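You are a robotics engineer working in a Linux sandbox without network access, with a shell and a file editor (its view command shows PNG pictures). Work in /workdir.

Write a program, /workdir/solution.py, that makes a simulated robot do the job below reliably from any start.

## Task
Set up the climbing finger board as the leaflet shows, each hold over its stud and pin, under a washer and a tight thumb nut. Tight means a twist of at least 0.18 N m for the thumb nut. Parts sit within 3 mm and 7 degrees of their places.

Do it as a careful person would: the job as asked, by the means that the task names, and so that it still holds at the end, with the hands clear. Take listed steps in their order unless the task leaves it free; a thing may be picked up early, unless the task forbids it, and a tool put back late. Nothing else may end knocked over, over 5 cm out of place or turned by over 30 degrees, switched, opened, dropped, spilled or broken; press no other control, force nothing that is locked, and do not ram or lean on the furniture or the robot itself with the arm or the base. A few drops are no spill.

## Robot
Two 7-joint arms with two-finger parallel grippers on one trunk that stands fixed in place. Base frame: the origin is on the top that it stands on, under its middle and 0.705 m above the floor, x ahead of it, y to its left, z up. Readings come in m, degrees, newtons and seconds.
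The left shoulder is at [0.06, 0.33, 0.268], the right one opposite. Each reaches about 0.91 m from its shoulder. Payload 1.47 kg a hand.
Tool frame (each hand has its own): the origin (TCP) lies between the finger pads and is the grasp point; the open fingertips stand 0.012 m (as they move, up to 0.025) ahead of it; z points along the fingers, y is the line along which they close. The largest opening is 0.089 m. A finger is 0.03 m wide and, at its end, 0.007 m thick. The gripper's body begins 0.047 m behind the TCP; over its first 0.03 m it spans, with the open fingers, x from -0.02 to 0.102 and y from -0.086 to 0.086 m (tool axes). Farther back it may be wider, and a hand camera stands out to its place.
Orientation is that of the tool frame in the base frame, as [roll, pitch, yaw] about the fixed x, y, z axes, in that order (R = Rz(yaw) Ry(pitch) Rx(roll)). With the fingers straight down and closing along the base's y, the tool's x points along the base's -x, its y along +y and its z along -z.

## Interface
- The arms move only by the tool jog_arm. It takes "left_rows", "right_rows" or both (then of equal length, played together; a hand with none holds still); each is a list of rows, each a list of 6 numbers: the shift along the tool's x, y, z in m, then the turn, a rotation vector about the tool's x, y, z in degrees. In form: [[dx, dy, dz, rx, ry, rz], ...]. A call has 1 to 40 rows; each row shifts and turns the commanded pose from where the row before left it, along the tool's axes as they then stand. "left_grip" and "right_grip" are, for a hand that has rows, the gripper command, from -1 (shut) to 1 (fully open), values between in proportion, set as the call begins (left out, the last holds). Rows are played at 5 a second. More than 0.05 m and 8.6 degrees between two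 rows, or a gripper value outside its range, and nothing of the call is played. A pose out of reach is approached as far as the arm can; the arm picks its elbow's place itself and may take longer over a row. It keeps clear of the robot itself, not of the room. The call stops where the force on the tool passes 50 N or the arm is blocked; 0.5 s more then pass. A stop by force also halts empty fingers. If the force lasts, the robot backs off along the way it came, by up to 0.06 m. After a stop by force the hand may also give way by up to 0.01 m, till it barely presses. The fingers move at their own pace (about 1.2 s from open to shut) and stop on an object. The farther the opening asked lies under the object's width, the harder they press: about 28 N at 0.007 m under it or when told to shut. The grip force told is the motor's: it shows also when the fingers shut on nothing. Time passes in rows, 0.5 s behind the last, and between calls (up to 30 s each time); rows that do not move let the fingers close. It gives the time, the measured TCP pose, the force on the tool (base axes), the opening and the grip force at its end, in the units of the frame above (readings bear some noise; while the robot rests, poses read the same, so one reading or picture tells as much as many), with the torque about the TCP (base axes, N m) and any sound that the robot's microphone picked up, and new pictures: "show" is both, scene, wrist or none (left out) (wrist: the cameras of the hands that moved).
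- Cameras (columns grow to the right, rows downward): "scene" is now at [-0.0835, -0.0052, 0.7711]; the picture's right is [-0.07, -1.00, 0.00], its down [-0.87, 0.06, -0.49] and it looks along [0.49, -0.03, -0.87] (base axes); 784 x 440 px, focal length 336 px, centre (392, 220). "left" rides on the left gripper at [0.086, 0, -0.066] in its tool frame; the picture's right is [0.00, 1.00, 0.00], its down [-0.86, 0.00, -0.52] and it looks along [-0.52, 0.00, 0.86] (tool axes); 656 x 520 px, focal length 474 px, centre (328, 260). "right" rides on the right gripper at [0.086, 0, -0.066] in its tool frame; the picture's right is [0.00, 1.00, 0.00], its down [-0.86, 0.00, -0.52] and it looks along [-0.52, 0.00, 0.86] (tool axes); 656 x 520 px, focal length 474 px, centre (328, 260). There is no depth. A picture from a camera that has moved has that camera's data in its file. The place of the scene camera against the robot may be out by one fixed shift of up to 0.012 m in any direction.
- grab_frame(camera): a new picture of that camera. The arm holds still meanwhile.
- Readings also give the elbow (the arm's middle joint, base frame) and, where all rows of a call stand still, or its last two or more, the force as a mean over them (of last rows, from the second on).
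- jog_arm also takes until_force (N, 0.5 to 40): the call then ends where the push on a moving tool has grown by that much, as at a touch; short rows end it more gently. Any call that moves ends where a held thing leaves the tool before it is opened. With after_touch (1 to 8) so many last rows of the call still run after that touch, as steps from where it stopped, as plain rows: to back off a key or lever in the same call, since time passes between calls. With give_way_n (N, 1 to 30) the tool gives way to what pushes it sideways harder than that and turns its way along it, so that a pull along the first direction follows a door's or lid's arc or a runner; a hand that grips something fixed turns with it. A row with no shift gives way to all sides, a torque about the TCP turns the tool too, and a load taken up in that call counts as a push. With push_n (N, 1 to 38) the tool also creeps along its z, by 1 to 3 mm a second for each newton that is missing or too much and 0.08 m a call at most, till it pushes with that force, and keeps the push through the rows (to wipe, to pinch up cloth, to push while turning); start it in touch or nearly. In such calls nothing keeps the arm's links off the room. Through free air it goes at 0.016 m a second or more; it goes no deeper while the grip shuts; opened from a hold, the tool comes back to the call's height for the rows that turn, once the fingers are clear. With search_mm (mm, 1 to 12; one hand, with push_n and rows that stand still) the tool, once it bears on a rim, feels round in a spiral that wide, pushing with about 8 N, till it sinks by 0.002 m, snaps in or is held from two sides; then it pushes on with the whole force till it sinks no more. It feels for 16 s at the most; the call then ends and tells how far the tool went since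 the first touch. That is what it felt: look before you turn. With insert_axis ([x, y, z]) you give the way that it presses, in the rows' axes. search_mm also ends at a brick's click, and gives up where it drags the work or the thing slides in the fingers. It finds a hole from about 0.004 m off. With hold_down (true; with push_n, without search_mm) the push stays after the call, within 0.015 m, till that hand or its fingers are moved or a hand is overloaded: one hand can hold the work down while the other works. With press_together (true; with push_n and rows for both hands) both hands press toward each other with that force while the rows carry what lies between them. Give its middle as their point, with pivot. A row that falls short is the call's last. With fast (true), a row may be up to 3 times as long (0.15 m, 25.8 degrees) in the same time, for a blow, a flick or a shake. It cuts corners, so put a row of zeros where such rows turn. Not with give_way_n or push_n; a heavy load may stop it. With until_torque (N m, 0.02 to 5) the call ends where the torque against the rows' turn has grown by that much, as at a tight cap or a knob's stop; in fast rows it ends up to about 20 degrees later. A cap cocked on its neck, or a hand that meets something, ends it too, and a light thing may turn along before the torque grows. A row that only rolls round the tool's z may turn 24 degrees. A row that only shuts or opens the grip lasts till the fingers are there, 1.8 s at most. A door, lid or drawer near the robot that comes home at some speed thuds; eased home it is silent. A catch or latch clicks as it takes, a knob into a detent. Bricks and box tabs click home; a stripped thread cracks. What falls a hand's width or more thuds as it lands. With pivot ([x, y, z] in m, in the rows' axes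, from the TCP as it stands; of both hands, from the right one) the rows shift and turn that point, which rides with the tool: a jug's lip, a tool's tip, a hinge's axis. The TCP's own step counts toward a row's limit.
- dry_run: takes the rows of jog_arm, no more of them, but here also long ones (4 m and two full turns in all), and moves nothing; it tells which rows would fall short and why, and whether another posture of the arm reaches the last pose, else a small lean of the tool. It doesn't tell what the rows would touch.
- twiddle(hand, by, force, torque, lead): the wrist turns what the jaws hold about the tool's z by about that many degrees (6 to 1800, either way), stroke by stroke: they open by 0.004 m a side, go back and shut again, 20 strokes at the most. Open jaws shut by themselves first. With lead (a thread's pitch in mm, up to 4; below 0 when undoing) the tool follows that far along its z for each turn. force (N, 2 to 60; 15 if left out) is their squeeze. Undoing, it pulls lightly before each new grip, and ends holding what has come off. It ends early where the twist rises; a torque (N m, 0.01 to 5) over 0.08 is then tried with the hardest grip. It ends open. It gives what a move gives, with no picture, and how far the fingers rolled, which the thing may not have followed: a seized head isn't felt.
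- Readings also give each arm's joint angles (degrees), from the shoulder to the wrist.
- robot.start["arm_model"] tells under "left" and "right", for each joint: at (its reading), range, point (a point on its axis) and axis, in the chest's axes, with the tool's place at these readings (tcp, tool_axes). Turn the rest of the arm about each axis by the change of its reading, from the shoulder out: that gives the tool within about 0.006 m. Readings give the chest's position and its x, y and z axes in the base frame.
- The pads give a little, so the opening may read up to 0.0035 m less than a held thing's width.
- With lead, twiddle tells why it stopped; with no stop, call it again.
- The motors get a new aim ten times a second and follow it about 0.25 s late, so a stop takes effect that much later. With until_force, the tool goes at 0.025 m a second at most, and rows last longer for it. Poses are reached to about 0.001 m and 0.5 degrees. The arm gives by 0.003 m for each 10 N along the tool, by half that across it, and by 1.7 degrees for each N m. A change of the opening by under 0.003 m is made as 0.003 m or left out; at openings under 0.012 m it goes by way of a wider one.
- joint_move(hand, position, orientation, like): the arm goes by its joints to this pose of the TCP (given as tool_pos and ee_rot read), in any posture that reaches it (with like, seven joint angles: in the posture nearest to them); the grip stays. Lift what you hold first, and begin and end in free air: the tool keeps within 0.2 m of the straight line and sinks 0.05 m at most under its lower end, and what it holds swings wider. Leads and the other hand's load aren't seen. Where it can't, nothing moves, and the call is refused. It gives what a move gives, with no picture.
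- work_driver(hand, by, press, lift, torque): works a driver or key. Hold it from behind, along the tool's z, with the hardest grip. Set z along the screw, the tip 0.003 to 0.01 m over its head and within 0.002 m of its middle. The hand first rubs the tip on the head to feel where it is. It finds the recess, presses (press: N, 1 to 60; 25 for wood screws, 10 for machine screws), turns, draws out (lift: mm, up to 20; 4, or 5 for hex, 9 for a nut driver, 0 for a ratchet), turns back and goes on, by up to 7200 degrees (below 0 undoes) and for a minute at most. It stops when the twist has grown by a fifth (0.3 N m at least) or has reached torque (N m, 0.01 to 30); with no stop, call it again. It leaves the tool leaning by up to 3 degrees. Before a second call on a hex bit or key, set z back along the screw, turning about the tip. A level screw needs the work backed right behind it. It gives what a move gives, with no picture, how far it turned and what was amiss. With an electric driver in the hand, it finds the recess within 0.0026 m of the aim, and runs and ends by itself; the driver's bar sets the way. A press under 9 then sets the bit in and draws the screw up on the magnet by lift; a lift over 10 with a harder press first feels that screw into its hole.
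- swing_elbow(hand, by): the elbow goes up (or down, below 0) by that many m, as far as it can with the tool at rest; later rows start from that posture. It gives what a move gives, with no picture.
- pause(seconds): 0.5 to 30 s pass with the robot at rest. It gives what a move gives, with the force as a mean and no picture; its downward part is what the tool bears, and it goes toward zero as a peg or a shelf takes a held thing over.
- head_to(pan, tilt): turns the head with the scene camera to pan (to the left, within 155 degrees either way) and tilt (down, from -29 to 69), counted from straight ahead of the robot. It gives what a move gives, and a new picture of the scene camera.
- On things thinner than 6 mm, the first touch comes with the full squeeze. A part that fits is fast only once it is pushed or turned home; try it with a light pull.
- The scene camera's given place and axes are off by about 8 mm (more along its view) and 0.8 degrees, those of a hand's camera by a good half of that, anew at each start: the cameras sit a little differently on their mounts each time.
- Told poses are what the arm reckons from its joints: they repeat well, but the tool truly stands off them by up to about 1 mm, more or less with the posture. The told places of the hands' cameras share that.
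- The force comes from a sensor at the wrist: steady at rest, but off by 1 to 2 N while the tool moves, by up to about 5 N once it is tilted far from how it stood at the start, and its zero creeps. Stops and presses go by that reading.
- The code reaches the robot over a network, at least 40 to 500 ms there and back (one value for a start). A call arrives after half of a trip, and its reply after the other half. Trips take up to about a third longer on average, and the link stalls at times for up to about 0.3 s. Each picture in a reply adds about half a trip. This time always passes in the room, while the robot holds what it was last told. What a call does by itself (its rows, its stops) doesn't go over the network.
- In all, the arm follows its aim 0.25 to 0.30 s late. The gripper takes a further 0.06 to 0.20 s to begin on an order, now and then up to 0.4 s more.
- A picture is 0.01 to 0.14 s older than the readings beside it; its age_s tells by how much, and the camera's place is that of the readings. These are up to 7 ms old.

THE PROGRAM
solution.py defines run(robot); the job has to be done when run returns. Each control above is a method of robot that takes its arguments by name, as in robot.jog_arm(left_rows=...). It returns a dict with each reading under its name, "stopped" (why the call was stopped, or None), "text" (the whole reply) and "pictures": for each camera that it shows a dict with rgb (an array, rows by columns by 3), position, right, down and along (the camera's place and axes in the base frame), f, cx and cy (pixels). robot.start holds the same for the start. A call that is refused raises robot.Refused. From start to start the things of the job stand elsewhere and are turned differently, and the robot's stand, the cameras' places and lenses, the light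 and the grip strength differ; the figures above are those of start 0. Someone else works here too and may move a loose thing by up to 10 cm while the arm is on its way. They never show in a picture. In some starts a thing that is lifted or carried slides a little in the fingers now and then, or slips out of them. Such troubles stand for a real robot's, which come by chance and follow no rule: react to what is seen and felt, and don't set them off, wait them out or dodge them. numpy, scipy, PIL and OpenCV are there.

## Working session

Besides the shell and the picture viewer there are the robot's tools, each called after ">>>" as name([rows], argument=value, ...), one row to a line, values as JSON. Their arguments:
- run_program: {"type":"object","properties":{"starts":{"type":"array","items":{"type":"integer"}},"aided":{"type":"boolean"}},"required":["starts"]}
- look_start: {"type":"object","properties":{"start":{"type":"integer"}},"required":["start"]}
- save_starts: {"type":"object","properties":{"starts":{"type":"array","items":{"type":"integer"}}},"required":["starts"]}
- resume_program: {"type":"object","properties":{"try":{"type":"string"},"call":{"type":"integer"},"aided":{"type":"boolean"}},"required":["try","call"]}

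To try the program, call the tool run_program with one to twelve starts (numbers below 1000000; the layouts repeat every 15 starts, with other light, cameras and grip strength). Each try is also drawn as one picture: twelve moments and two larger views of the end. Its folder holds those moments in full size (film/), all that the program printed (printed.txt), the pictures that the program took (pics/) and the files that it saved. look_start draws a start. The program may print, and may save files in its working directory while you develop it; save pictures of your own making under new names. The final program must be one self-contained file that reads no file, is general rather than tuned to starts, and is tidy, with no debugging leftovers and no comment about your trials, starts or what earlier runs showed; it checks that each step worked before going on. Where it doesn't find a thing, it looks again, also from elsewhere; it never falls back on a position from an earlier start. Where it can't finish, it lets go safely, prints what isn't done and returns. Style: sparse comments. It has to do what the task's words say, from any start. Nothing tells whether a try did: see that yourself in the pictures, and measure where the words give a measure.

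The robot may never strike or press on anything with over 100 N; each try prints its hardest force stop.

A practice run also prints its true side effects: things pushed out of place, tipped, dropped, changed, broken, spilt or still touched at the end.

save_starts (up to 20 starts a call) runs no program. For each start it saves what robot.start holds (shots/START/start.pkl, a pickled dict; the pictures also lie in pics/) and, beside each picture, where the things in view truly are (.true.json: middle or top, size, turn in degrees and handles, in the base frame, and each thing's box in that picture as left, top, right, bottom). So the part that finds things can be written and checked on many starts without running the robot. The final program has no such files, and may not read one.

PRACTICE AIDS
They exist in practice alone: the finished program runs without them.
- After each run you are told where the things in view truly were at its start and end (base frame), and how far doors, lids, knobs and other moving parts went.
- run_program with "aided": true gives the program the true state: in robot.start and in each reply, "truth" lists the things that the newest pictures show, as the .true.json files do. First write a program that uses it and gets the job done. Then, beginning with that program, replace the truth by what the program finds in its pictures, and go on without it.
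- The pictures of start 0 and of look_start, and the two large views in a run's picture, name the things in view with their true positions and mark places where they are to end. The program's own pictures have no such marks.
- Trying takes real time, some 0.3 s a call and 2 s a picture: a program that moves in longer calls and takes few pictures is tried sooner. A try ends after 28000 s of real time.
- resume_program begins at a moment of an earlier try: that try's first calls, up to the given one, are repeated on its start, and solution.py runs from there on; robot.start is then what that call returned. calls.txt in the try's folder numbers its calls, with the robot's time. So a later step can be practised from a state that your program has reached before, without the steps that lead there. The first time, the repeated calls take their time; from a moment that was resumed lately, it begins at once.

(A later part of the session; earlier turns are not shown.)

```bash
cd /workdir && cat src/a_geom.py src/c_shapes.py src/d_view.py
```

```text
"""Sets up the climbing finger board as its leaflet shows."""
from dataclasses import dataclass, field
from functools import lru_cache

import cv2
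import numpy as np
from scipy import ndimage
from scipy.spatial import ConvexHull, cKDTree
from scipy.spatial.transform import Rotation

MM = 0.001
UP = np.array([0.0, 0.0, 1.0])


class Trouble(Exception):
    """A step went wrong in a way that a fresh attempt may mend."""


class Refusal(Trouble):
    """A move was not made at all."""


class Lost(Trouble):
    """A part cannot be found or reached."""


# ---------------------------------------------------------------- geometry

def turn(axis, degrees):
    """Rotation about a coordinate axis; takes arrays of angles."""
    a = np.radians(degrees)
    i, j = (axis + 1) % 3, (axis + 2) % 3
    R = np.zeros(np.shape(a) + (3, 3))
    R[..., axis, axis] = 1
    R[..., i, i] = R[..., j, j] = np.cos(a)
    R[..., j, i] = np.sin(a)
    R[..., i, j] = -np.sin(a)
    return R


def pose(R=None, p=(0, 0, 0)):
    T = np.eye(4)
    if R is not None:
        T[:3, :3] = R
    T[:3, 3] = p
    return T


def flat_pose(x, y, z, yaw=0.0):
    return pose(turn(2, yaw), (x, y, z))


def inv(T):
    return pose(T[:3, :3].T, -T[:3, :3].T @ T[:3, 3])


def apply(T, points):
    return np.asarray(points) @ T[:3, :3].T + T[:3, 3]


def shifted(T, by):
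    return pose(T[:3, :3], T[:3, 3] + by)


def nudged(T, x):
    """T shifted by x[:3] and turned about its origin by the rotation vector x[3:], in its parent's axes."""
    return pose(cv2.Rodrigues(np.asarray(x[3:6], float))[0] @ T[:3, :3], T[:3, 3] + x[:3])


def rotvec(R):
    return Rotation.from_matrix(R).as_rotvec()


def unit(v):
    return v / np.maximum(np.linalg.norm(v, axis=-1, keepdims=True), 1e-12)


def angle_between(a, b):
    return np.degrees(np.arccos(np.clip(unit(a) @ unit(b), -1, 1)))


def turn_between(A, B):
    return np.degrees(np.arccos(np.clip((np.sum(A[:3, :3] * B[:3, :3]) - 1) / 2, -1, 1)))


def distance(A, B):
    return np.linalg.norm(A[:3, 3] - B[:3, 3])


def heading(v):
    return np.degrees(np.arctan2(v[1], v[0]))


def wrapped(degrees):
    return (degrees + 180) % 360 - 180


def swing(a, b):
    """The least rotation that takes direction a to direction b."""
    axis = np.cross(a, b) + (1e-12, 0, 0)
    return cv2.Rodrigues(axis / np.linalg.norm(axis) * np.radians(angle_between(a, b)))[0]


def hand_down(yaw, lean=0.0):
    """Tool axes with the camera's side heading yaw; a positive lean swings the fingers toward that side."""
    return turn(2, yaw) @ turn(0, 180) @ turn(1, lean)


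def circle(radius, count, centre=(0, 0, 0)):
    a = (np.arange(count) + 0.5) * 2 * np.pi / count
    return np.c_[radius * np.cos(a), radius * np.sin(a), 0 * a] + centre


def rigid_fit(model, seen):
    """Flat pose that lays the model's points on the seen ones, and each point's miss."""
    a, b = model[:, 0] + 1j * model[:, 1], seen[:, 0] + 1j * seen[:, 1]
    spin = np.exp(1j * np.angle(np.vdot(a - a.mean(), b - b.mean())))
    shift = b.mean() - spin * a.mean()
    return flat_pose(shift.real, shift.imag, 0, np.degrees(np.angle(spin))), np.abs(spin * a + shift - b)


# ---------------------------------------------------------------- shapes (given in mm)

def lathe(profile, outline=circle(1, 36), at=(0, 0, 0)):
    """Vertices of an outline stacked at each (scale, height) of the profile."""
    return (np.vstack([outline * scale + UP * z for scale, z in profile]) + at) * MM


def block(x, y, z):
    return np.array([(a, b, c) for a in x for b in y for c in z]) * MM


def pebble(top, terms):
    """A hold's body from the scale of its flat top and the cosine terms of its outline's radius."""
    ring = circle(1, 48)
    radius = np.cos(np.outer(np.arctan2(ring[:, 1], ring[:, 0]), range(len(terms)))) @ terms
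    taper = [(1 - (1 - top) * share, z) for share, z in ((0, 3), (0, 8), (0.085, 12), (0.46, 18), (1, 22))]
    return lathe([(0.977, 0)] + taper, ring * radius[:, None])


@dataclass(eq=False)
class Shape:
    """Convex bodies with chamfered holes (x, y, radius, chamfer) through them, and smaller shapes fixed on them."""
    name: str
    colour: str
    bodies: list
    holes: list = field(default_factory=list)
    posts: list = field(default_factory=list)
    round: bool = False
    reversible: bool = False
    shiny: bool = False

    def __post_init__(self):
        self.points = np.vstack(self.bodies)
        self.height = self.points[:, 2].max()
        self.middle = (self.points.min(0) + self.points.max(0)) / 2
        self.size = np.linalg.norm(self.points - self.middle, axis=1).max()

    def half_turn(self, axis):
        return pose(turn(axis, 180), self.middle) @ pose(p=-self.middle)

    def outline(self, eye, spacing):
        """Points of the silhouette seen from the eye, with the normals of their tangent planes."""
        axes = swing(UP, self.middle - eye)

        def flat(points):
            seen = (points - eye) @ axes
            return (seen[:, :2] / seen[:, 2:] * 1000).astype(np.float32)

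        hulls = [body[cv2.convexHull(flat(body), returnPoints=False)[:, 0]] for body in self.bodies]
        found = []
        for hull in hulls:
            sides = np.roll(hull, -1, 0) - hull
            ends = np.cumsum(np.linalg.norm(sides, axis=1))
            along = np.arange(spacing / 2, ends[-1], spacing)
            k = np.searchsorted(ends, along)
            P = hull[k] + sides[k] - unit(sides[k]) * (ends[k] - along)[:, None]
            N = unit(np.cross(sides[k], P - eye))
            shown = np.ones(len(P), bool)
            for other in hulls:
                if other is not hull:
                    walls = np.cross(np.roll(other, -1, 0) - other, other - eye)
                    shown &= ((P - eye) @ walls.T).max(1) > 0
            found.append((P[shown], N[shown]))
        return found

    def rims(self, eye, spacing):
        """Like outline, for the visible rims of the holes."""
        face, inward = (self.height, -1) if eye[2] > self.height else (0.0, 1)
        found = []
        for x, y, radius, chamfer in np.array(self.holes) * MM:
            centre = np.array([x, y, face])
            if (eye[2] - face) * -inward < 0.3 * np.linalg.norm(eye - centre):
                continue
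            out = circle(1, int(max(2 * np.pi * radius / spacing, 16)))
            P = centre + out * radius + UP * inward * chamfer
            through = P + (eye - P) * (chamfer / np.abs(eye[2] - P[:, 2:]))
            behind = np.linalg.norm(through - centre, axis=1) > radius + chamfer
            P[behind] = centre + out[behind] * (radius + chamfer)
            N = unit(np.cross(np.cross(UP, out), P - eye))
            found.append((P, N * np.sign((N * out).sum(1))[:, None]))
        return found

    def brim(self, eye, spacing):
        """Like outline, for the near edge of a shiny disc's face, which shows better than its silhouette."""
        radius, face = self.points[:, 0].max() - 0.25 * MM, self.height * (eye[2] > self.height)
        out = circle(1, int(2 * np.pi * radius / spacing) + 8)
        P = out * radius + UP * face
        near = (out * unit(eye - P)).sum(1) > 0.3
        N = unit(np.cross(np.cross(UP, out), P - eye))
        return P[near], (N * np.sign((N * out).sum(1))[:, None])[near]

    def edges(self, eye, spacing):
        """Groups of edge points with their normals and what lies inside them."""
        found = [(*edge, self.colour) for edge in self.outline(eye, spacing)] if self.colour else []
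        found += [(*edge, "bore" if self.shiny else "hole") for edge in self.rims(eye, spacing / 2)]
        found += [(*self.brim(eye, spacing), "any")] if self.shiny else []
        return found + [edge for post in self.posts for edge in post.edges(eye, spacing)]


def post(profile, x, y, colour="post", holes=()):
    return Shape("post", colour, [lathe(profile, circle(1, 20), (x, y, 0))], list(holes))


BOARD_TOP, DOWEL_TOP, STUD_TOP = 26 * MM, 38 * MM, 66 * MM
PEG_HOLES = [(x, y) for y in (-34, -80) for x in (-40, 0, 40)]
STUDS = [(-112, 50, 90), (112, 55, 180), (-112, -58, 0), (112, -50, -90)]    # with the heading of the pin
DOWEL_ROWS = (78, 26)
PIN_OFFSET, DOWEL_OFFSET = 21, 28
BOARD = Shape("board", None, [block((-160, 160), (-110, 110), (0, 26))], [(x, y, 13, 1.5) for x, y in PEG_HOLES],
              [post([(4, 26), (4, 65), (3, 66)], x, y) for x, y, _ in STUDS]
              + [post([(2.5, 26), (2.5, 33.7), (1, 35.3)], *(x, y) + PIN_OFFSET * turn(2, a)[:2, 0])
                 for x, y, a in STUDS]
              + [post([(4, 26), (4, 37), (3, 38)], x, y) for y in DOWEL_ROWS for x in (-DOWEL_OFFSET, DOWEL_OFFSET)])

MAT = Shape("mat", "any", [block((-121, 121), (-168.5, 168.5), (0, 8.5))])
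TRAY = Shape("tray", "any", MAT.bodies, posts=(
    [post([(18, 9), (18, 17)], x, 82, None, [(x, 82, 13, 0)]) for x in (-75, 0, 75)]
    + [post([(radius, 9), (radius, top)], x, -123, None)
       for x in (-87.5, -29.2, 29.2, 87.5) for radius, top in ((7.5, 16), (3.5, 24))]))
LEAFLET = Shape("leaflet", "any", [np.array([(x, y, z) for x in (-210, 210) for y, z in ((0, 5.5), (151, 265))]) * MM])

HOLD_FORMS = {
    "red": (0.72, (30.68, 4.9, 2.93, 3.4, 0.91, 0.42, 0.51)),
    "blue": (0.7, (30.02, 4.3, 7.19, 1.92, 1.5, 0.57, 0.38)),
    "yellow": (0.78, (29.15, 7.66, 2.65, 0.44, 0.3, -0.16, -0.12)),
    "green": (0.71, (29.19, 1.77, 8.95, 1.88, 2.21, 1.2, 0.76)),
}
HOLDS = {colour: Shape(f"{colour} hold", colour, [pebble(*form)], [(0, 0, 4.5, 1), (PIN_OFFSET, 0, 3, 1)])
         for colour, form in HOLD_FORMS.items()}
RUNGS = {colour: Shape(f"{colour} rung", colour, [block((-46, 46), (-12, 12), (0, height))],
                       [(-DOWEL_OFFSET, 0, 4.5, 1), (DOWEL_OFFSET, 0, 4.5, 1)], reversible=True)
         for colour, height in (("dark", 20), ("pale", 14))}
WASHER = Shape("washer", "any", [lathe([(10.45, 0), (10.87, 0.4), (10.87, 3.6), (10.45, 4)])], [(0, 0, 5.15, 0)],
               round=True, reversible=True, shiny=True)
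NUT = Shape("thumb nut", "black",
            [lathe([(14.2, 4.5), (14.7, 5), (14.7, 15.5), (14.4, 16)], circle(1, 6) @ turn(2, a)) for a in (0, 30)]
            + [lathe([(8, 0), (8.5, 0.5), (8.5, 5)])], [(0, 0, 4.5, 0)], round=True)
PEG = Shape("peg", "purple", [lathe([(10.9, 0), (12.4, 1.5), (12.4, 68.5), (10.9, 70)])], round=True, reversible=True)


# ---------------------------------------------------------------- pictures

CAMERA_TILT = 31.14
MOUNT = pose(turn(1, -CAMERA_TILT) @ turn(2, 90), (0.0863, 0, -0.0663))

# Middle and half width of the hue in degrees, then the range of the saturation.
COLOURS = {"red": (1, 11, 0.38, 1.2), "yellow": (49, 11, 0.45, 1.2), "green": (130, 32, 0.3, 1.2),
           "blue": (216, 18, 0.4, 1.2), "purple": (283, 38, 0.25, 1.2), "dark": (17, 14, 0.22, 0.55)}
VIVID = set(COLOURS) - {"dark"}


def ramp(x, low, high):
    return np.clip((x - low) / (high - low), 0, 1)


def finger_bodies(opening):
    """The two fingers as convex pieces in the tool's frame."""
    tip, pad = tip_reach(opening) / MM, opening / 2 / MM
    pieces = [block((-16, 16), (pad, pad + 6), (tip - 38, tip)),
              block((-8, 8), (pad, pad + 12), (tip - 38, tip - 10)),
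              np.vstack([block((-16, 16), (pad + 4, pad + 18), (tip - 38,)), block((-16, 16), (12, 28), (-75,))]),
              np.vstack([block((-9, 9), (pad + 4, pad + 18), (tip - 38,)),
                         block((-9, 9), (pad + 20, pad + 34), (tip - 61,))])]
    return pieces + [piece * [1, -1, 1] for piece in pieces]


class View:
    """One picture of a hand camera, placed by the tool's reading so that seeing and moving agree."""

    def __init__(self, picture, arm):
        self.rgb = np.ascontiguousarray(picture["rgb"][:, :, :3])
        self.f, self.centre = picture["f"], np.array([picture["cx"], picture["cy"]]) - 0.5
        self.arm, self.tool, self.opening = arm, arm.tcp, arm.opening
        self.smooth = cv2.GaussianBlur(self.rgb.astype(np.float32), (0, 0), 0.7)
        self.maps = {}
        self.covered = None

    @property
    def camera(self):
        return self.tool @ self.arm.mount

    @property
    def eye(self):
        return self.camera[:3, 3]

    def project(self, points):
        p = apply(inv(self.camera), points)
        return self.centre + self.f * p[..., :2] / np.maximum(p[..., 2:], 0.005)

    def rays(self, pixels):
        flat = (np.asarray(pixels, float) - self.centre) / self.f
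        return unit(np.concatenate([flat, np.ones_like(flat[..., :1])], -1) @ self.camera[:3, :3].T)

    def drop(self, pixels, z):
        """Where the pixels' rays meet the level z."""
        rays = self.rays(pixels)
        return self.eye + rays * (z - self.eye[2]) / np.minimum(rays[..., 2:], -0.05)

    def scale(self, point):
        """Pixels to the metre at a point."""
        return self.f / max(apply(inv(self.camera), point)[2], 0.03)

    def paint(self, bodies, T, grow=0):
        mask = np.zeros(self.rgb.shape[:2], np.uint8)
        for body in bodies:
            pixels = np.clip(self.project(apply(T, body)), -3000, 3000)
            cv2.fillConvexPoly(mask, cv2.convexHull(np.round(pixels * 8).astype(np.int32)), 1, shift=3)
        return cv2.dilate(mask, np.ones((2 * grow + 1,) * 2, np.uint8)) > 0

    def cover(self, bodies=(), T=np.eye(4), grow=3):
        """Leaves out what the fingers and the given bodies hide."""
        if self.covered is None:
            self.covered = self.paint(finger_bodies(self.opening), self.tool, 6 if self.arm.calibrated else 45)
        if len(bodies):
            self.covered = self.covered | self.paint(bodies, T, grow)
        return self.covered

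    def sample(self, image, pixels):
        grid = np.asarray(pixels, np.float32).reshape(len(pixels), -1, 2)
        values = cv2.remap(image, grid[..., 0], grid[..., 1], cv2.INTER_LINEAR, borderMode=cv2.BORDER_REPLICATE)
        return values.reshape(np.shape(pixels)[:-1] + image.shape[2:])

    def flattened(self, plane, low, high, step=MM):
        """The picture laid on the x-y plane of a frame between two corners, and which pixels of it were seen."""
        x, y = np.meshgrid(np.arange(low[0], high[0], step), np.arange(low[1], high[1], step))
        pixels = self.project(apply(plane, np.stack([x, y, 0 * x], -1)))
        return self.sample(self.smooth, pixels), self.shows(pixels)

    def shows(self, pixels, border=3):
        h, w = self.rgb.shape[:2]
        x, y = np.moveaxis(np.round(np.clip(pixels, -1, 9999)).astype(int), -1, 0)
        inside = (x >= border) & (x < w - border) & (y >= border) & (y < h - border)
        return inside & ~self.cover()[np.clip(y, 0, h - 1), np.clip(x, 0, w - 1)]

    def sees(self, points, border=3):
        """Which points are in the picture and not behind the board."""
        seen = self.shows(self.project(points), border)
        if self.arm.calibrated:
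            p, eye = (apply(inv(self.arm.room.board), each) for each in (points, self.eye))
            crossing = p + (eye - p) * (BOARD_TOP - p[..., 2:]) / (eye[2] - p[..., 2:])
            over = (np.abs(crossing[..., :2]) < BOARD.points[:, :2].max(0) + MM).all(-1)
            seen = seen & ~(over & (p[..., 2] < BOARD_TOP - 3 * MM))
        return seen

    def likeness(self, colour):
        """From 0 to 1, how much each pixel has that colour."""
        if colour not in self.maps:
            hue, saturation, value = cv2.split(cv2.cvtColor(self.smooth / 255, cv2.COLOR_RGB2HSV))
            bright = np.percentile(value[::4, ::4], 70)
            if colour in COLOURS:
                middle, half, low, high = COLOURS[colour]
                if colour == "yellow":    # it pales toward lemon in glare and deepens toward orange in shade
                    burnt = ramp(value, 0.95, 0.99)
                    middle, half, low = middle + 7 * burnt, half + 7 * ramp(saturation, 0.6, 0.72), low - 0.15 * burnt
                like = (ramp(np.abs(wrapped(hue - middle)), half + 3, half - 3) * ramp(value, 0.04, 0.08)
                        * ramp(saturation, low - 0.06, low + 0.06) * ramp(saturation, high + 0.06, high - 0.06))
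            elif colour == "black":
                like = ramp(value / bright, 0.58, 0.4) * ramp((saturation - 0.25) * value, 0.05, 0.02)
            else:
                like = ramp(value / bright, 0.6, 1.0) * ramp(saturation, 0.3, 0.15)
            self.maps[colour] = like.astype(np.float32)
        return self.maps[colour]

    def find_edges(self, pixels, normals, reach, inside):
        """Offset along each normal to the likeliest edge, and how distinct that edge is."""
        steps = np.arange(-reach - 2, reach + 2.1, 0.5)
        lines = pixels[:, None] + normals[:, None] * steps[:, None]
        colours = self.sample(self.smooth, lines)
        slope = colours[:, 2:] - colours[:, :-2]
        light = ndimage.maximum_filter1d(colours.mean(2), 9, axis=1)[:, 1:-1] + 25
        rise = np.maximum(slope.mean(2), 0) if inside in ("hole", "post") else np.sqrt((slope ** 2).mean(2))
        peak = (rise[:, 1:-1] >= rise[:, :-2]) & (rise[:, 1:-1] > rise[:, 2:])
        distinct = (rise / light)[:, 2:-2] * peak[:, 1:-1]
        if inside not in ("hole", "bore", "post", "any"):
            like = self.sample(self.likeness(inside), lines)
            floor = 0.05 if inside in VIVID else 0.25
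            distinct = distinct * (floor + (1 - floor) * like[:, :-6] * (1 - 0.85 * like[:, 6:]))
        offsets = steps[3:-3]
        k = (np.sqrt(np.minimum(distinct, 0.3)) / (1 + (offsets / reach) ** 2)).argmax(1)
        i = np.arange(len(k))
        a, b, c = rise[i, k + 1], rise[i, k + 2], rise[i, k + 3]
        return offsets[k] + 0.25 * (a - c) / np.minimum(a - 2 * b + c, -1e-6), ramp(distinct[i, k], 0.012, 0.04)
```

```bash
cd /workdir && cat src/e0_fit.py src/e1_find.py
```

```text
# ---------------------------------------------------------------- fitting shapes to pictures

LOOSE = (20, 20, 20, 40, 40, 40)    # doubts about a pose: shifts in mm, then turns in degrees


@dataclass(eq=False)
class Fit:
    shape: Shape
    pose: np.ndarray
    score: float    # the share of the edges in view that were found where they belong
    seen: float    # the share of the edges that were in view
    holes: float    # the score of the holes' rims alone

    @property
    def merit(self):
        return self.score + 0.5 * self.holes

    @property
    def convincing(self):
        return self.score > 0.55 and (self.shape.round or self.holes > 0.45)


def doubt_weights(doubts):
    return 1 / np.r_[np.array(doubts[:3]) * MM, np.radians(doubts[3:])]


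def match_edges(shape, T, view, reach):
    """For each edge point in view: its place, the change of its pixel offset per metre, that offset, its weight,
    whether it is of a hole, and whether the part's colour ends near it."""
    camera = view.camera
    spacing = max(max(3, reach / 2) / view.scale(apply(T, shape.middle)), 0.6 * MM)
    groups = shape.edges(apply(inv(T), view.eye), spacing)
    found, total = [np.zeros((0, 10))], sum(len(group[0]) for group in groups)
    for inside in {group[2] for group in groups}:
        P = apply(T, np.vstack([group[0] for group in groups if group[2] == inside]))
        N = np.vstack([group[1] for group in groups if group[2] == inside]) @ T[:3, :3].T
        pixels, depth = view.project(P), (P - view.eye) @ camera[:3, 2]
        shown = view.sees(P) & (depth > 0.03)
        if shown.any():
            P, N, pixels, across = P[shown], N[shown], pixels[shown], N[shown] @ camera[:3, :2]
            offset, weight = view.find_edges(pixels, unit(across), reach, inside)
            ends = np.zeros(len(P))
            if inside in VIVID:
                within, beyond = (view.sample(view.likeness(inside), pixels + unit(across) * k) for k in (-5, 2))
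                ends = within * (1 - beyond)
            gain = N * (view.f / depth[shown] / np.linalg.norm(across, axis=1))[:, None]
            found.append(np.c_[P, gain, offset, weight, np.full(len(P), inside in ("hole", "bore")), ends])
    return np.vstack(found), total


def fit(shape, T, views, doubts=LOOSE, axes=np.eye(3), reaches=(10, 6, 4, 2.5, 2), calibrate=False):
    """Lays a shape's edges on those of the pictures. Each picture may be a little off its told place.

    With calibrate, the mount of the camera that took them is found as well.
    """
    first, arm = T, views[0].arm
    count = 14 + 3 * len(views)    # pose, mount, bloom of outlines and of holes, shifts of the pictures
    prior = np.diag(np.r_[doubt_weights(doubts), doubt_weights((5, 5, 5, 0.6, 0.6, 0.6)) * (1 if calibrate else 1e4),
                          1 / 0.55, 1 / 0.55, np.full(count - 14, 1 / (0.3 * MM if len(views) > 1 else 1e-6))])
    prior[:6, :6] = prior[:6, :6] @ np.kron(np.eye(2), axes.T)
    for reach in reaches:
        centre = apply(T, shape.middle)
        J, matches, total = [], [], 0
        for k, view in enumerate(views):
            found, size = match_edges(shape, T, view, reach)
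            P, gain = found[:, :3], found[:, 3:6]
            rows = np.zeros((len(found), count))
            rows[:, :6] = np.c_[gain, np.cross(P - centre, gain)]
            rows[:, 6:12] = -np.c_[gain @ view.tool[:3, :3], np.cross(P - view.eye, gain) @ view.tool[:3, :3]]
            rows[:, 12:14] = np.c_[1 - found[:, 8], found[:, 8]]
            rows[:, 14 + 3 * k:17 + 3 * k] = gain
            J.append(rows)
            matches.append(found)
            total += size if len(found) else 0
        J, (offset, weight, hole, ends) = np.vstack(J), np.vstack(matches)[:, 6:].T
        if len(J) < 12:
            return Fit(shape, T, 0.0, 0.0, 0.0)
        astray = np.r_[centre - apply(first, shape.middle), rotvec(T[:3, :3] @ first[:3, :3].T),
                       arm.mount[:3, 3] - MOUNT[:3, 3], rotvec(arm.mount[:3, :3] @ MOUNT[:3, :3].T),
                       np.zeros(count - 12)]
        astray[6:12] *= calibrate
        x, stiffness = np.zeros(count), prior.T @ prior
        for width in np.array([4, 2, 1, 1]) * max(reach / 4, 0.6):
            w = weight / (1 + ((offset - J @ x) / width) ** 2) ** 2 / max(reach / 2, 1) ** 2
            x = np.linalg.solve(J.T @ (J * w[:, None]) + stiffness, J.T @ (w * offset) - stiffness @ astray)
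        T = nudged(T @ pose(p=shape.middle), x[:6]) @ pose(p=-shape.middle)
        if calibrate:
            arm.mount = nudged(arm.mount, x[6:12])
    good = np.maximum(weight * ramp(np.abs(offset - J @ x), 1.4, 0.7), 0.6 * ends)
    return Fit(shape, T, good.mean(), len(good) / total, (good @ hole + 4 * good.mean()) / (hole.sum() + 4))


# ---------------------------------------------------------------- finding things

LEVELS = np.array([0, 9, 26]) * MM    # table, tray or mat, board


def from_above(view, z):
    """The picture laid on the level z at one pixel to the mm, which pixels were seen, and its corner."""
    h, w = view.rgb.shape[:2]
    corners = np.clip(view.drop([(0, 0), (w, 0), (0, h), (w, h)], z), view.eye - 0.4, view.eye + 0.4)
    low, high = corners.min(0), corners.max(0) + 0.02
    image, seen = view.flattened(flat_pose(0, 0, z), low, high)
    return image, seen, np.r_[low[:2], z]


def peaks(response, seen, radius, least, corner):
    clear = cv2.erode(seen.astype(np.uint8), np.ones((2 * radius + 1,) * 2, np.uint8)) > 0
    y, x = np.nonzero((response == ndimage.maximum_filter(response, 2 * radius + 1)) & (response > least) & clear)
    order = np.argsort(-response[y, x])
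    return (corner + np.c_[x, y, 0 * x] * MM)[order]


def kernel_grid(radius):
    x, y = np.meshgrid(*[np.arange(-radius, radius + 1)] * 2)
    return np.hypot(x, y), np.arctan2(y, x)


def dark_discs(view, z, radius):
    """Middles of the discs on the level z that are darker than all sides around them."""
    image, seen, corner = from_above(view, z)
    light = np.log(image.mean(2) + 15)
    r, angle = kernel_grid(int(1.25 * radius + 4))
    mean = lambda mask: cv2.filter2D(light, -1, mask / mask.sum())
    ring = (r > radius + 1) & (r < 1.25 * radius + 4)
    around = np.min([mean(ring & (np.cos(angle - a) > 0.6)) for a in np.arange(6) * np.pi / 3], 0)
    return peaks(around - mean(r < radius), seen, radius, 0.15, corner)


def washer_rings(view, z):
    """Middles of the places on the level z with round edges of a washer's two sizes."""
    image, seen, corner = from_above(view, z)
    light = np.log(image.mean(2) + 15)
    gx, gy = (cv2.Sobel(light, -1, *order) / 8 for order in ((1, 0), (0, 1)))
    size = gx ** 2 + gy ** 2 + 0.015 ** 2
    r, angle = kernel_grid(14)
    roundness = []
    for radius in (11, 5):
        ring = np.exp(-((r - radius) / 1.2) ** 2)
        roundness.append((cv2.filter2D((gx ** 2 - gy ** 2) / size, -1, ring * np.cos(2 * angle))
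                          + cv2.filter2D(2 * gx * gy / size, -1, ring * np.sin(2 * angle))) / ring.sum())
    return peaks(np.minimum(*roundness) + 0.3 * np.maximum(*roundness), seen, 8, 0.45, corner)


def pairs(points, apart, tolerance):
    """Middle and heading of each two points that lie so far apart."""
    return [((a + b) / 2, heading(b - a)) for i, a in enumerate(points) for b in points[:i]
            if abs(np.linalg.norm(b - a) - apart) < tolerance]


def best_fit(shape, guesses, views, **options):
    fits = [fit(shape, T, views, **options) for T in guesses]
    return max(fits, key=lambda f: f.merit, default=None)


def refit(shape, T, views, doubts=LOOSE, reaches=(4, 2.5, 2)):
    """Fits a loose part, and takes it to lie flat unless the pictures clearly say otherwise."""
    found = fit(shape, T, views, doubts, reaches=reaches)
    axis, middle = found.pose[:3, 2], apply(found.pose, shape.middle)
    if angle_between(axis, UP) < 20:
        level = pose(swing(axis, UP) @ found.pose[:3, :3], middle) @ pose(p=-shape.middle)
        flat = fit(shape, level, views, (*doubts[:3], 0.02, 0.02, doubts[5]), reaches=(4, 2.5, 2))
        if flat.merit > found.merit - (0.15 if shape is WASHER else 0.05):
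            return flat
    return found


def find_board(view):
    spots = dark_discs(view, BOARD_TOP, 13)[:30]
    holes = np.array(PEG_HOLES) * MM
    guesses = []
    for middle, yaw in pairs(spots, 80 * MM, 6 * MM):
        for way in (yaw, yaw + 180):
            T = flat_pose(*middle[:2], 0, way) @ flat_pose(*-holes[1], 0)
            miss, k = cKDTree(spots[:, :2]).query(apply(T, np.c_[holes, np.zeros(6)])[:, :2])
            if (miss < 7 * MM).sum() >= 5:
                guesses.append(rigid_fit(holes[miss < 7 * MM], spots[k[miss < 7 * MM]])[0])
    found = best_fit(BOARD, guesses, [view], doubts=(10, 10, 8, 1, 1, 3), reaches=(8, 5, 3, 2))
    return found.pose if found and found.holes > 0.6 and found.score > 0.5 else None


def find_panels(shape, views, count=4):
    """The likeliest places, best first, of a large shape whose level edges show as straight lines."""
    corners = shape.points[shape.points[:, 2] == (shape.height if shape is not LEAFLET else shape.points[:, 2].min())]
    sides = [(a, b) for a in corners for b in corners if np.count_nonzero(a != b) == 1]
    face = shape.points[shape.points[:, 2] > 0][[0, 1, 3, 2, 0]]
    border = np.vstack([np.linspace(a, b, 14)[1:-1] for a, b in zip(face, face[1:])])
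    guesses, nearness = [], []
    for view in views:
        canvas = np.ones(view.rgb.shape[:2], np.uint8)
        for channel in (0, 2):
            lines = cv2.createLineSegmentDetector().detect(np.ascontiguousarray(view.rgb[:, :, channel]))[0]
            for ends in [] if lines is None else lines.reshape(-1, 2, 2):
                p, q = view.drop(ends, corners[0, 2])
                if np.linalg.norm(ends[1] - ends[0]) > 25:
                    cv2.line(canvas, *map(tuple, np.round(ends).astype(int)), 0)
                if 0.04 < np.linalg.norm(q - p) < 0.45:
                    for start, end in ((p, q), (q, p)):
                        guesses += [flat_pose(*start[:2], 0, heading(end - start) - heading(b - a))
                                    @ flat_pose(*-a[:2], 0) for a, b in sides]
        nearness.append(ramp(cv2.distanceTransform(canvas, cv2.DIST_L2, 3), 8, 2).astype(np.float32))
    if not guesses:
        return []
    guesses = np.array(guesses)
    points = np.einsum("nij,kj->nki", guesses[:, :3, :3], border) + guesses[:, None, :3, 3]
    hits, tries = 0, 8
    for view, near in zip(views, nearness):
        pixels = view.project(points)
        shown = view.shows(pixels)
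        hits = hits + (view.sample(near, pixels) * shown).reshape(-1, 4, 12).sum(2)
        tries = tries + shown.reshape(-1, 4, 12).sum(2)
    merit, middles, fits = np.sqrt(hits / tries).sum(1), points.mean(1), []
    for _ in range(count):
        k = merit.argmax()
        fits.append(fit(shape, guesses[k], views, (10, 10, 0.1, 0.02, 0.02, 3), reaches=(10, 6, 3, 2)))
        merit[np.linalg.norm(middles - middles[k], axis=1) < 0.015] = 0
    return sorted(fits, key=lambda f: -f.score)


def resting_turns(shape):
    """Ways in which a part may lie."""
    yaws = np.arange(0, 360, 15)
    if shape is PEG:
        return [np.eye(3)] + [turn(2, yaw) @ turn(1, tilt) for tilt in (25, 50, 70, 90) for yaw in yaws]
    if shape is NUT:
        return ([turn(1, tilt) @ turn(2, spin) for tilt in (0, 180) for spin in (0, 15)]
                + [turn(2, yaw) @ turn(1, tilt) for tilt in (20, 45, 90, 150) for yaw in yaws])
    rolls = (0, 90) if shape in RUNGS.values() else (0, 180)
    return [turn(2, yaw) @ turn(0, roll) for roll in rolls for yaw in yaws]


def colour_guesses(shape, view, pixel, views, count):
    """Poses at the pixel that put most of the part on its colour in all views, each unlike the others."""
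    turns = np.array(resting_turns(shape))
    hull = shape.points[ConvexHull(shape.points).vertices] - shape.middle
    probes = hull[(hull / np.ptp(hull, axis=0) @ np.vstack([circle(1, 10) + UP * z for z in (-1, 1)]).T).argmax(0)]
    probes = np.einsum("nij,kj->nki", turns, np.vstack([0.92 * probes, 0.6 * probes[::2]]))
    heights = LEVELS[:, None] - (hull @ turns[:, 2].T).min(0)
    aside = np.vstack([np.zeros(3), circle(0.08 * shape.size, 5), circle(0.17 * shape.size, 7)])
    middles = view.drop(pixel, heights[..., None])[None] + aside[:, None, None]
    hits, tries = 0, 3
    for other in views:
        points = (middles[..., None, :] + probes).reshape(-1, probes.shape[1], 3)
        shown = other.sees(points)
        hits = hits + (other.sample(other.likeness(shape.colour), other.project(points)) * shown).sum(1)
        tries = tries + shown.sum(1)
    merit = (hits / tries).reshape(-1, len(turns))
    middles, best, guesses = middles.reshape(-1, len(turns), 3), merit.max(0), []
    while len(guesses) < count and best.max() > max(0.45, merit.max() - 0.15):
        k = best.argmax()
        guesses.append(pose(turns[k], middles[merit[:, k].argmax(), k] - turns[k] @ shape.middle))
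        alike = turns[:, :, 2] @ turns[k, :, 2] if shape.round else ((turns * turns[k]).sum((1, 2)) - 1) / 2
        best[(np.abs(alike) if shape is PEG else alike) > 0.8] = 0
    return guesses


def guesses_in(shape, view, views, known):
    """For each spot of the view that may be such a part and is not yet explained, the poses worth fitting."""
    def unexplained(point):
        pixel = view.project(point)
        return all(np.linalg.norm(view.project(apply(f.pose, shape.middle)) - pixel) > 0.012 * view.scale(point)
                   for f in known)

    if shape is WASHER:
        for point in filter(unexplained, washer_rings(view, 20 * MM)[:12]):
            yield [flat_pose(*view.drop(view.project(point), z + shape.height)[:2], z)
                   for z in np.r_[LEVELS, 16 * MM, 48 * MM]]
        return
    if len(shape.holes) == 2:
        a, b = np.array(shape.holes)[:, 0] * MM
        for middle, yaw in pairs(dark_discs(view, 30 * MM, 4)[:40], b - a, 0.07 * (b - a) + MM):
            pixel = view.project(middle)
            if unexplained(middle) and view.sample(view.likeness(shape.colour), [pixel])[0] > 0.3:
                yield [flat_pose(*view.drop(pixel, z + shape.height)[:2], z, yaw + way) @ flat_pose(-(a + b) / 2, 0, 0)
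                       for z in LEVELS for way in (0, 180)[:2 - shape.reversible]]
    mask = (view.likeness(shape.colour) > 0.5) & ~view.cover()
    for _ in range(2 if shape.round else 1):
        for f in known:
            mask &= ~view.paint(shape.bodies, f.pose, 4)
        blobs = cv2.morphologyEx(mask.astype(np.uint8), cv2.MORPH_OPEN, np.ones((5, 5), np.uint8))
        _, _, stats, pixels = cv2.connectedComponentsWithStats(blobs)
        before = len(known)
        for area, pixel in zip(stats[1:, cv2.CC_STAT_AREA], pixels[1:]):
            point = view.drop(pixel, 0.025)
            share = area / view.scale(point) ** 2 / (np.ptp(shape.points[:, :2], axis=0).prod())
            if 0.35 < share < (9 if shape is PEG else 2.5) and unexplained(point):
                yield colour_guesses(shape, view, pixel, views, 2 if shape is PEG else 5)
        if len(known) == before:
            break


def find_parts(shape, views, others=()):
    """Fits, best first, of the parts of one kind that at least two views show, besides those at the other poses."""
    known = [Fit(shape, T, 9, 1, 1) for T in others]
    for view in views:
        for guesses in guesses_in(shape, view, views, known):
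            if not guesses:
                continue
            middle = apply(guesses[0], shape.middle)
            showing = [v for v in views if v.shows(v.project(middle))]
            if len(showing) < 2:
                continue
            search = dict(doubts=(10, 10, 6, 15, 15, 20), reaches=(12, 8, 5, 3, 2))
            found = best_fit(shape, guesses, showing, **search)
            if not shape.reversible and found.score > 0.3 and found.merit < 1.3:
                turned = [found.pose @ shape.half_turn(axis) for axis in range(3)]
                found = best_fit(shape, [found.pose] + turned, showing, **search)
            upended = shape.reversible and found.pose[2, 2] < 0
            found = refit(shape, found.pose @ shape.half_turn(0) if upended else found.pose, showing)
            middle = apply(found.pose, shape.middle)
            twins = [f for f in known if np.linalg.norm(apply(f.pose, shape.middle) - middle) < 0.015]
            if found.convincing and -6 * MM < apply(found.pose, shape.points)[:, 2].min() < 0.07:
                if all(found.merit > f.merit for f in twins):
                    known[:] = [f for f in known if f not in twins] + [found]
    return sorted(known[len(others):], key=lambda f: -f.merit)
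```

```bash
cd /workdir && cat src/h_survey.py; cat dv.py
```

```text
# ---------------------------------------------------------------- getting to know the bench

STOCK = {**{shape: 1 for shape in [*RUNGS.values(), *HOLDS.values()]}, WASHER: 4, NUT: 4, PEG: 3}
PLAN_MIDDLE, PLAN_SCALE = (0.134, 0.0443), 0.314    # the panel "from above" on the leaflet's face
LEAFLET_FACE = pose(turn(0, 59.8), (0, 0, 0.0055))
PEG_SEAT = 6 * MM
NUT_START = 7.5 * MM    # a nut rests this far over its seat until it is turned


def around(slant, first=0, count=8):
    return [(first + 360 * k / count, slant) for k in range(count)]


def paper_share(views, leaflet):
    """How white the worse of the two side margins of a leaflet in that place would be."""
    shares = []
    for side in (-1, 1):
        strip = [(side * x, y, 0) for x in (0.19, 0.2) for y in np.arange(0.01, 0.25, 0.01)]
        margin = apply(leaflet @ LEAFLET_FACE, strip)
        seen = [view.sample(view.likeness("white"), view.project(margin))[view.shows(view.project(margin))]
                for view in views]
        shares.append(np.concatenate(seen + [np.zeros(8)]).mean())
    return min(shares)


def read_plan(view, leaflet):
    """The steps as (shape, pose on the board) that the leaflet's last panel shows, or None."""
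    face = leaflet @ LEAFLET_FACE @ flat_pose(*PLAN_MIDDLE, 0)
    shifts = np.array([(x, y, 0) for x in range(-6, 7) for y in range(-6, 7)]) * MM

    def sampled(image, points):
        drawn = np.array(points) * MM * PLAN_SCALE
        return view.sample(image, view.project(apply(face, drawn + shifts[:, None]))).mean(1)

    rings = [circle(18, 12, (x, y, 0)) for x, y, _ in STUDS]
    coloured = np.max([view.likeness(colour) for colour in HOLDS], 0)
    pegs = np.array([sampled(view.likeness("purple"), circle(6, 4, (x, y, 0))) for x, y in PEG_HOLES])
    k = (sum(sampled(coloured, ring) for ring in rings) + np.sort(pegs, 0)[-3:].sum(0)).argmax()
    pegs, paper = pegs[:, k], sampled(view.smooth, [(x, y, 0) for x in (-185, 185) for y in (-50, 50)])[k]
    tints = np.float32([[sampled(view.smooth, ring)[k] / paper for ring in rings]])
    off_hue = np.abs(wrapped(cv2.cvtColor(tints, cv2.COLOR_RGB2HSV)[0, :, :1] - [COLOURS[c][0] for c in HOLDS]))
    colours = [list(HOLDS)[i] for i in off_hue.argmin(1)]
    if len(set(colours)) < 4 or off_hue.min(1).max() > 30 or np.sort(pegs)[-3] < np.sort(pegs)[-4] + 0.2:
        return None
    light = [sampled(view.smooth.mean(2), [(x, y, 0) for x in (-12, 0, 12)])[k] for y in DOWEL_ROWS]
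    on_board = lambda x, y, z, yaw=0: flat_pose(x * MM, y * MM, z, yaw)
    washer_level = BOARD_TOP + HOLDS["red"].height
    return ([(shape, on_board(0, DOWEL_ROWS[i], BOARD_TOP)) for shape, i in zip(RUNGS.values(), np.argsort(light))]
            + [(HOLDS[colour], on_board(x, y, BOARD_TOP, yaw)) for colour, (x, y, yaw) in zip(colours, STUDS)]
            + [(WASHER, on_board(x, y, washer_level)) for x, y, _ in STUDS]
            + [(NUT, on_board(x, y, washer_level + WASHER.height)) for x, y, _ in STUDS]
            + [(PEG, on_board(*PEG_HOLES[i], PEG_SEAT)) for i in sorted(np.argsort(pegs)[-3:])])


class Bench:
    """Keeps track of the board, the leaflet and the parts."""

    def __init__(self, robot):
        self.room = Room()
        self.arms = [Arm(robot, hand, self.room) for hand in ("right", "left")]
        self.arms[0].other, self.arms[1].other = self.arms[::-1]
        self.steps = None
        self.board_doubted = False

    def nearest_arm(self, point):
        return min(self.arms, key=lambda arm: np.linalg.norm(arm.kin.shoulder[:2] - point[:2]))

    def seek_board(self):
        for arm in self.arms:
            side = np.sign(arm.kin.shoulder[1])
            for x, y in ((0.42, 0.03), (0.42, 0.25), (0.62, 0.1), (0.25, 0.1), (0.45, -0.18), (0.62, 0.35)):
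                view = arm.observe(np.array([x, y * side, 0]), 0.5, [(0, 0), (90 * side, 15), (180, 15)])
                board = find_board(view) if view else None
                if board is not None:
                    return arm, flat_pose(*board[:2, 3], 0, heading(board[:, 0]))
            arm.park()
        raise Trouble("the finger board was not found")

    def seek_leaflet(self, arm, board):
        """Looks across the board to each of its sides; returns the pictures and the leaflet's pose."""
        for side in (90, 0, 180, -90):
            way, views = heading(board[:, 0]) + side, []
            target = board[:3, 3] + turn(2, way) @ (0.2, 0, 0.1)
            for slant, aside in ((35, 0), (25, -35), (25, 35)):
                views += filter(None, [arm.observe(target, 0.5, [(way + 180 + aside, slant)])])
                fits = find_panels(LEAFLET, views, 6) if len(views) > 1 else []
                fits = [f for f in fits if apply(inv(f.pose), views[0].eye)[1] < 0 and paper_share(views, f.pose) > 0.5]
                found = max(fits, key=lambda f: f.score * f.seen, default=None)
                if found and found.score > 0.5:
                    return views, found.pose
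        raise Trouble("the leaflet was not found")

    def calibrate(self, arm):
        """Finds the camera's true mount, and with it the board's place, from pictures of the peg holes."""
        board = self.room.board
        target, yaw = apply(board, (0, -0.04, BOARD_TOP)), heading(board[:, 0])
        views = []
        for reach, bearing, slant, roll in ((0.26, 0, 0, -90), (0.22, -90, 35, -90), (0.22, 0, 35, 0),
                                            (0.24, 90, 20, 90), (0.22, 180, 35, 180), (0.24, -90, 20, 135),
                                            (0.24, 45, 25, -135), (0.24, 135, 25, -45), (0.3, 0, 0, 45)):
            stations = [(yaw + bearing + more, slant) for more in (0, 20, -20)]
            views += filter(None, [arm.observe(target, reach, stations, [yaw + roll + more for more in (0, 20, -20)])])
            if len(views) >= 6:
                arm.mount = MOUNT
                starts = [T for T in map(find_board, views[:3]) if T is not None]
                start = flat_pose(*np.mean(starts, 0)[:2, 3], 0, heading(starts[0][:, 0])) if starts else board
                found = fit(BOARD, start, views, (8, 8, 0.35, 0.03, 0.03, 2), reaches=(22, 16, 10, 6, 4, 2.5, 2, 2),
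                            calibrate=True)
                if found.holes > 0.8:
                    arm.calibrated = True
                    return self.room.set_board(found.pose)
        raise Trouble(f"the {arm.hand} camera could not be calibrated")

    def read_leaflet(self, arm):
        leaflet = self.room.leaflet
        target = apply(leaflet @ LEAFLET_FACE, (*PLAN_MIDDLE, 0))
        facing = heading(-leaflet[:, 1])
        for reach, aside, slant in ((0.26, 0, 45), (0.22, -25, 40), (0.3, 25, 40), (0.2, 0, 35)):
            view = arm.observe(target, reach, [(facing + aside + more, slant) for more in (0, -15, 15)])
            self.steps = view and read_plan(view, fit(LEAFLET, leaflet, [view], (3, 3, 1, 0.3, 0.3, 0.5)).pose)
            if self.steps:
                return
        raise Trouble("the leaflet could not be read")

    def survey(self):
        """Finds the board, the leaflet and the parts; returns the steps that the leaflet shows."""
        self.room.trays = []
        for arm in self.arms:
            arm.must_jog(shifted(arm.tcp, UP * max(0.36 - arm.tcp[2, 3], 0)), opening=FULL_OPENING)
        self.arms[1].park()
        first, board = self.seek_board()
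        self.room.set_board(board)
        views, self.room.leaflet = self.seek_leaflet(first, board)
        for arm in (first, first.other):
            arm.other.park()
            self.calibrate(arm)
            if arm is first:
                self.room.leaflet = fit(LEAFLET, self.room.leaflet, views, (8, 8, 0.3, 0.01, 0.01, 2)).pose
                self.read_leaflet(arm)
                for each in self.arms:
                    each.fence()
            self.survey_side(arm)
        for shape, count in STOCK.items():
            self.hunt(shape, count, 6)
        return self.steps

    def survey_side(self, arm):
        """Looks over the bench at the end of the board that is nearer to this arm."""
        board = self.room.board
        side = np.sign((arm.kin.shoulder - arm.other.kin.shoulder) @ board[:3, 0])
        yaw, views = heading(board[:, 0]), []
        for x, y, bearing in ((0.17, -0.1, -90), (0.17, 0.1, -45), (0.36, 0.1, 90), (0.36, -0.13, 180),
                              (0.24, -0.15, 135), (0.32, -0.02, 0)):
            target = apply(board, (side * x, y, 0))
            stations = [(yaw + 90 - side * (90 - bearing) + more, 15) for more in (0, 40, -40)]
            view = arm.observe(target, 0.38, stations) or arm.observe(target, 0.38, around(30))
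            views += filter(None, [view])
        if len(views) < 2:
            raise Trouble(f"the {arm.hand} camera cannot look over the bench")
        for found in find_panels(MAT, views)[:1]:
            tray = max((fit(TRAY, found.pose @ flat_pose(0, 0, 0, turned), views, (3, 3, 0.1, 0.02, 0.02, 1),
                            reaches=(3, 2)) for turned in (0, 180)), key=lambda f: f.holes)
            if found.score > 0.4:
                self.room.add_tray(*((TRAY, tray.pose) if tray.holes > 0.4 else (MAT, found.pose)))
        self.refresh(views)

    def follow_board(self, views, reaches=(16, 10, 6, 4, 2.5, 2), start=None):
        """Updates the place of the board, which lies loose and creeps as it is worked on."""
        start = self.room.board if start is None else start
        start = flat_pose(*start[:2, 3], 0, heading(start[:, 0]))
        found = fit(Assembly(self.room), start, views, (4, 4, 0.7, 0.05, 0.05, 1.5), reaches=reaches)
        note('board', show(found.pose), 'sc %.2f seen %.2f' % (found.score, found.seen))  #D
        self.board_doubted = found.score < 0.45
        if not self.board_doubted:
            self.room.set_board(found.pose)

    def survey_board(self):
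        """Pictures of the whole board, whose place is updated from them."""
        middle = apply(self.room.board, UP * BOARD_TOP)
        arm = self.nearest_arm(middle)
        self.take_turn(arm)
        views = self.views_of(arm, middle, 0.34)
        if not views:
            raise Trouble("the finger board cannot be looked over")
        for start in [self.room.board] + [T for T in map(find_board, views) if T is not None]:
            self.follow_board(views, (30, 20, 12, 8, 5, 3, 2), start)
            if not self.board_doubted:
                return views
        raise Lost("the finger board is no longer where it was")

    def refresh(self, views):
        """Updates the parts from new pictures. One that is not where it was stays on the list until it turns up."""
        for shape in STOCK:
            parts = [part for part in self.room.parts if part.shape is shape and part is not views[0].arm.load]
            for part in parts:
                showing = [view for view in views if view.sees(part.middle, 25)]
                if showing and not part.placed:
                    found = refit(shape, part.pose, showing, (3, 3, 2, 4, 4, 6), (8, 5, 3, 2))
                    part.doubted = not found.convincing
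                    if found.convincing and len(showing) > 1:
                        part.move(self.room.settled(shape, found.pose))
            sure = [part for part in parts if not part.doubted]
            if len(sure) < STOCK[shape]:
                for found in find_parts(shape, views, [part.pose for part in sure]):
                    new = Part(shape, self.room.settled(shape, found.pose))
                    if not self.room.bears(new):
                        continue
                    doubted = sorted((np.linalg.norm(p.middle - new.middle), k) for k, p in enumerate(self.room.parts)
                                     if p.shape is shape and p.doubted)
                    crowded = sum(p.shape is shape for p in self.room.parts) >= STOCK[shape]
                    if doubted and (crowded or doubted[0][0] < 0.11):
                        self.room.parts[doubted[0][1]].move(new.pose)
                        self.room.parts[doubted[0][1]].doubted = False
                    elif not crowded:
                        self.room.parts.append(new)

    def views_of(self, arm, point, reach):
        """Pictures of one place from three sides."""
        first = heading(arm.kin.shoulder - point)
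        views = [arm.observe(point, reach, [(first + bearing + more, slant) for more in (0, 30, -30)])
                 for bearing, slant in ((0, 8), (-70, 25), (70, 25))]
        return list(filter(None, views))

    def look_around(self, point, reach=0.3):
        arm = self.nearest_arm(point)
        self.take_turn(arm)
        views = self.views_of(arm, point, reach)
        if len(views) > 1:
            if self.room.on_board(point):
                self.follow_board(views)
            self.refresh(views)
        note('look_around', point, len(views), [(p.shape.name, p.middle * 1e3) for p in self.room.parts if p.doubted], len(self.room.parts))  #D

    def find_doubted(self):
        """Looks again for each part that was moved, let go or missed since the last time."""
        if self.board_doubted:
            self.survey_board()
        for part in self.room.parts:
            for reach in (0.27, 0.42):
                if part.doubted and part.sought is not part.pose:
                    self.look_around(part.middle, reach)
            part.sought = part.pose if part.doubted else None

    def loose(self, shape):
        return [part for part in self.room.parts if part.shape is shape and not part.placed and not part.doubted]

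    def hunt(self, shape, wanted=1, looks=None):
        """Looks for missing parts where they were last seen, and then all over the bench."""
        board = self.room.board
        lost = [part.middle * (1, 1, 0) for part in self.room.parts if part.shape is shape and part.doubted]
        home = apply(board, (-0.3 if shape in [*HOLDS.values(), *RUNGS.values()] else 0.3, 0, 0))
        places = [apply(board, (x, y, 0)) for x in np.arange(-0.48, 0.5, 0.16) for y in (-0.17, 0.03, 0.2)]
        places = [p for p in places if self.room.clearance(p) > 0.03]
        places.sort(key=lambda p: min(np.linalg.norm(p - q) for q in lost + [home]))
        for point in (lost + places)[:looks]:
            if len(self.loose(shape)) < wanted:
                self.look_around(point)

    def take_turn(self, arm):
        arm.other.park()
        arm.rise()
        if not arm.load and arm.opening < FULL_OPENING - 4 * MM:
            arm.set_opening(FULL_OPENING)


exec(open('/workdir/dev.py').read())
from ld import L,S,uv,xy
from mont import mont
import time,sys
class FA:
    def __init__(s): s.mount=MOUNT.copy();s.opening=.089;s.calibrated=False;s.room=Room();s.tcp=np.eye(4)
def load(run,ids,arm):
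    out=[]
    for i in ids:
        p=L(run,i);arm.opening=p.get('opening',.089);out.append(View(p,arm))
    return out
def show(T): return 'p%s rpy%s'%(np.round(T[:3,3]*1e3,2),np.round(Rotation.from_matrix(T[:3,:3]).as_euler('xyz',degrees=True),2))
def overlay(view,items,zoom=1,box=None,gamma=1):
    im=np.ascontiguousarray(view.rgb[:,:,::-1]);o=np.zeros(2)
    if gamma!=1: im=(255*(im/255.)**gamma).astype(np.uint8)
    if box is not None:
        c=view.project(box[0]) if len(box[0])==3 else np.array(box[0]);o=np.round(c-np.array(box[1:])/2)
        im=cv2.warpAffine(im,np.array([[1,0,-o[0]],[0,1,-o[1]]]),tuple(box[1:]))
    im=cv2.resize(im,None,fx=zoom,fy=zoom,interpolation=cv2.INTER_CUBIC)
    for shape,T in items:
        for P,N,k in shape.edges(apply(inv(T),view.eye),(5 if zoom>2 else 4)/view.scale(apply(T,shape.middle))):
            if not len(P): continue
            px=view.project(apply(T,P))
            for p,ok in zip(px,view.shows(px)):
                q=(p-o+.5)*zoom-.5
                if np.abs(q).max()<5000: cv2.circle(im,tuple(np.round(q*8).astype(int)),8 if zoom>1.5 else 4,(255,255,0) if ok else (255,0,255),-1,cv2.LINE_AA,3)
    return im
B0=flat_pose(.416,.093,0,45)
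def calib(run,ids):
    arm=FA();V=load(run,ids,arm)
    f=fit(BOARD,B0,V,(5,5,1,.1,.1,2),reaches=(20,14,10,6,4,2.5,2,2),calibrate=True);arm.calibrated=True
    for v in V: v.covered=None
    return arm,f,V
def grid(im,low,step,every=20):
    im=np.ascontiguousarray(np.nan_to_num(im)[::-1,:,::-1].astype(np.uint8));h,w=im.shape[:2]
    for g in range(-600,700,every):
        x=int(round((g*MM-low[0])/step));y=h-1-int(round((g*MM-low[1])/step))
        cv2.line(im,(x,0),(x,8),(0,0,255));cv2.putText(im,str(g),(x,18),0,.33,(255,0,0));cv2.line(im,(0,y),(8,y),(0,0,255));cv2.putText(im,str(g),(9,y),0,.33,(255,0,0))
    return im
def mosaic(V,plane,low,high,step):
    st=[]
    for v in V:
        im,ok=v.flattened(plane,low,high,step);im[~ok]=np.nan;st.append(im)
    import warnings;warnings.simplefilter('ignore')
    return grid(np.nanmedian(st,0),low,step)
def rp(run,i,arms=None):
    p=pickle.load(open(glob.glob(f'/workdir/runs/{run}*/p{i:03d}.pkl')[0],'rb'));p['rgb']=cv2.imdecode(p['rgb'],1)
    a=FA() if arms is None else arms[p['hand']]
    if arms is None: a.mount=p['mount'];a.calibrated=p.get('calibrated',p['board'] is not None);a.room.board=p['board']
    a.opening=p['opening'];a.tcp=p['tcp'];a.load=None;v=View(p,a);v.p=p;return v
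def state(run,name='state.pkl'): return pickle.load(open(glob.glob(f'/workdir/runs/{run}*/{name}')[0],'rb'))
BY={s.name:s for s in STOCK}
def pics(run,ids,out='v/a.png',cols=5,scale=.5,items=None):
    ims=[]
    for i in ids:
        v=rp(run,i);ims.append(overlay(v,items) if items else v.rgb[:,:,::-1].copy())
    mont(ims,cols,out,scale,list(ids))
class FR:
    class Refused(Exception): pass
    def __init__(s,i=4): s.start=S(i)
exec(open('/workdir/ldstate.py').read())
def note(*a): pass
def bench(run,name='state.pkl'):
    job=Job(FR());restore(job,state(run,name),True);return job
```

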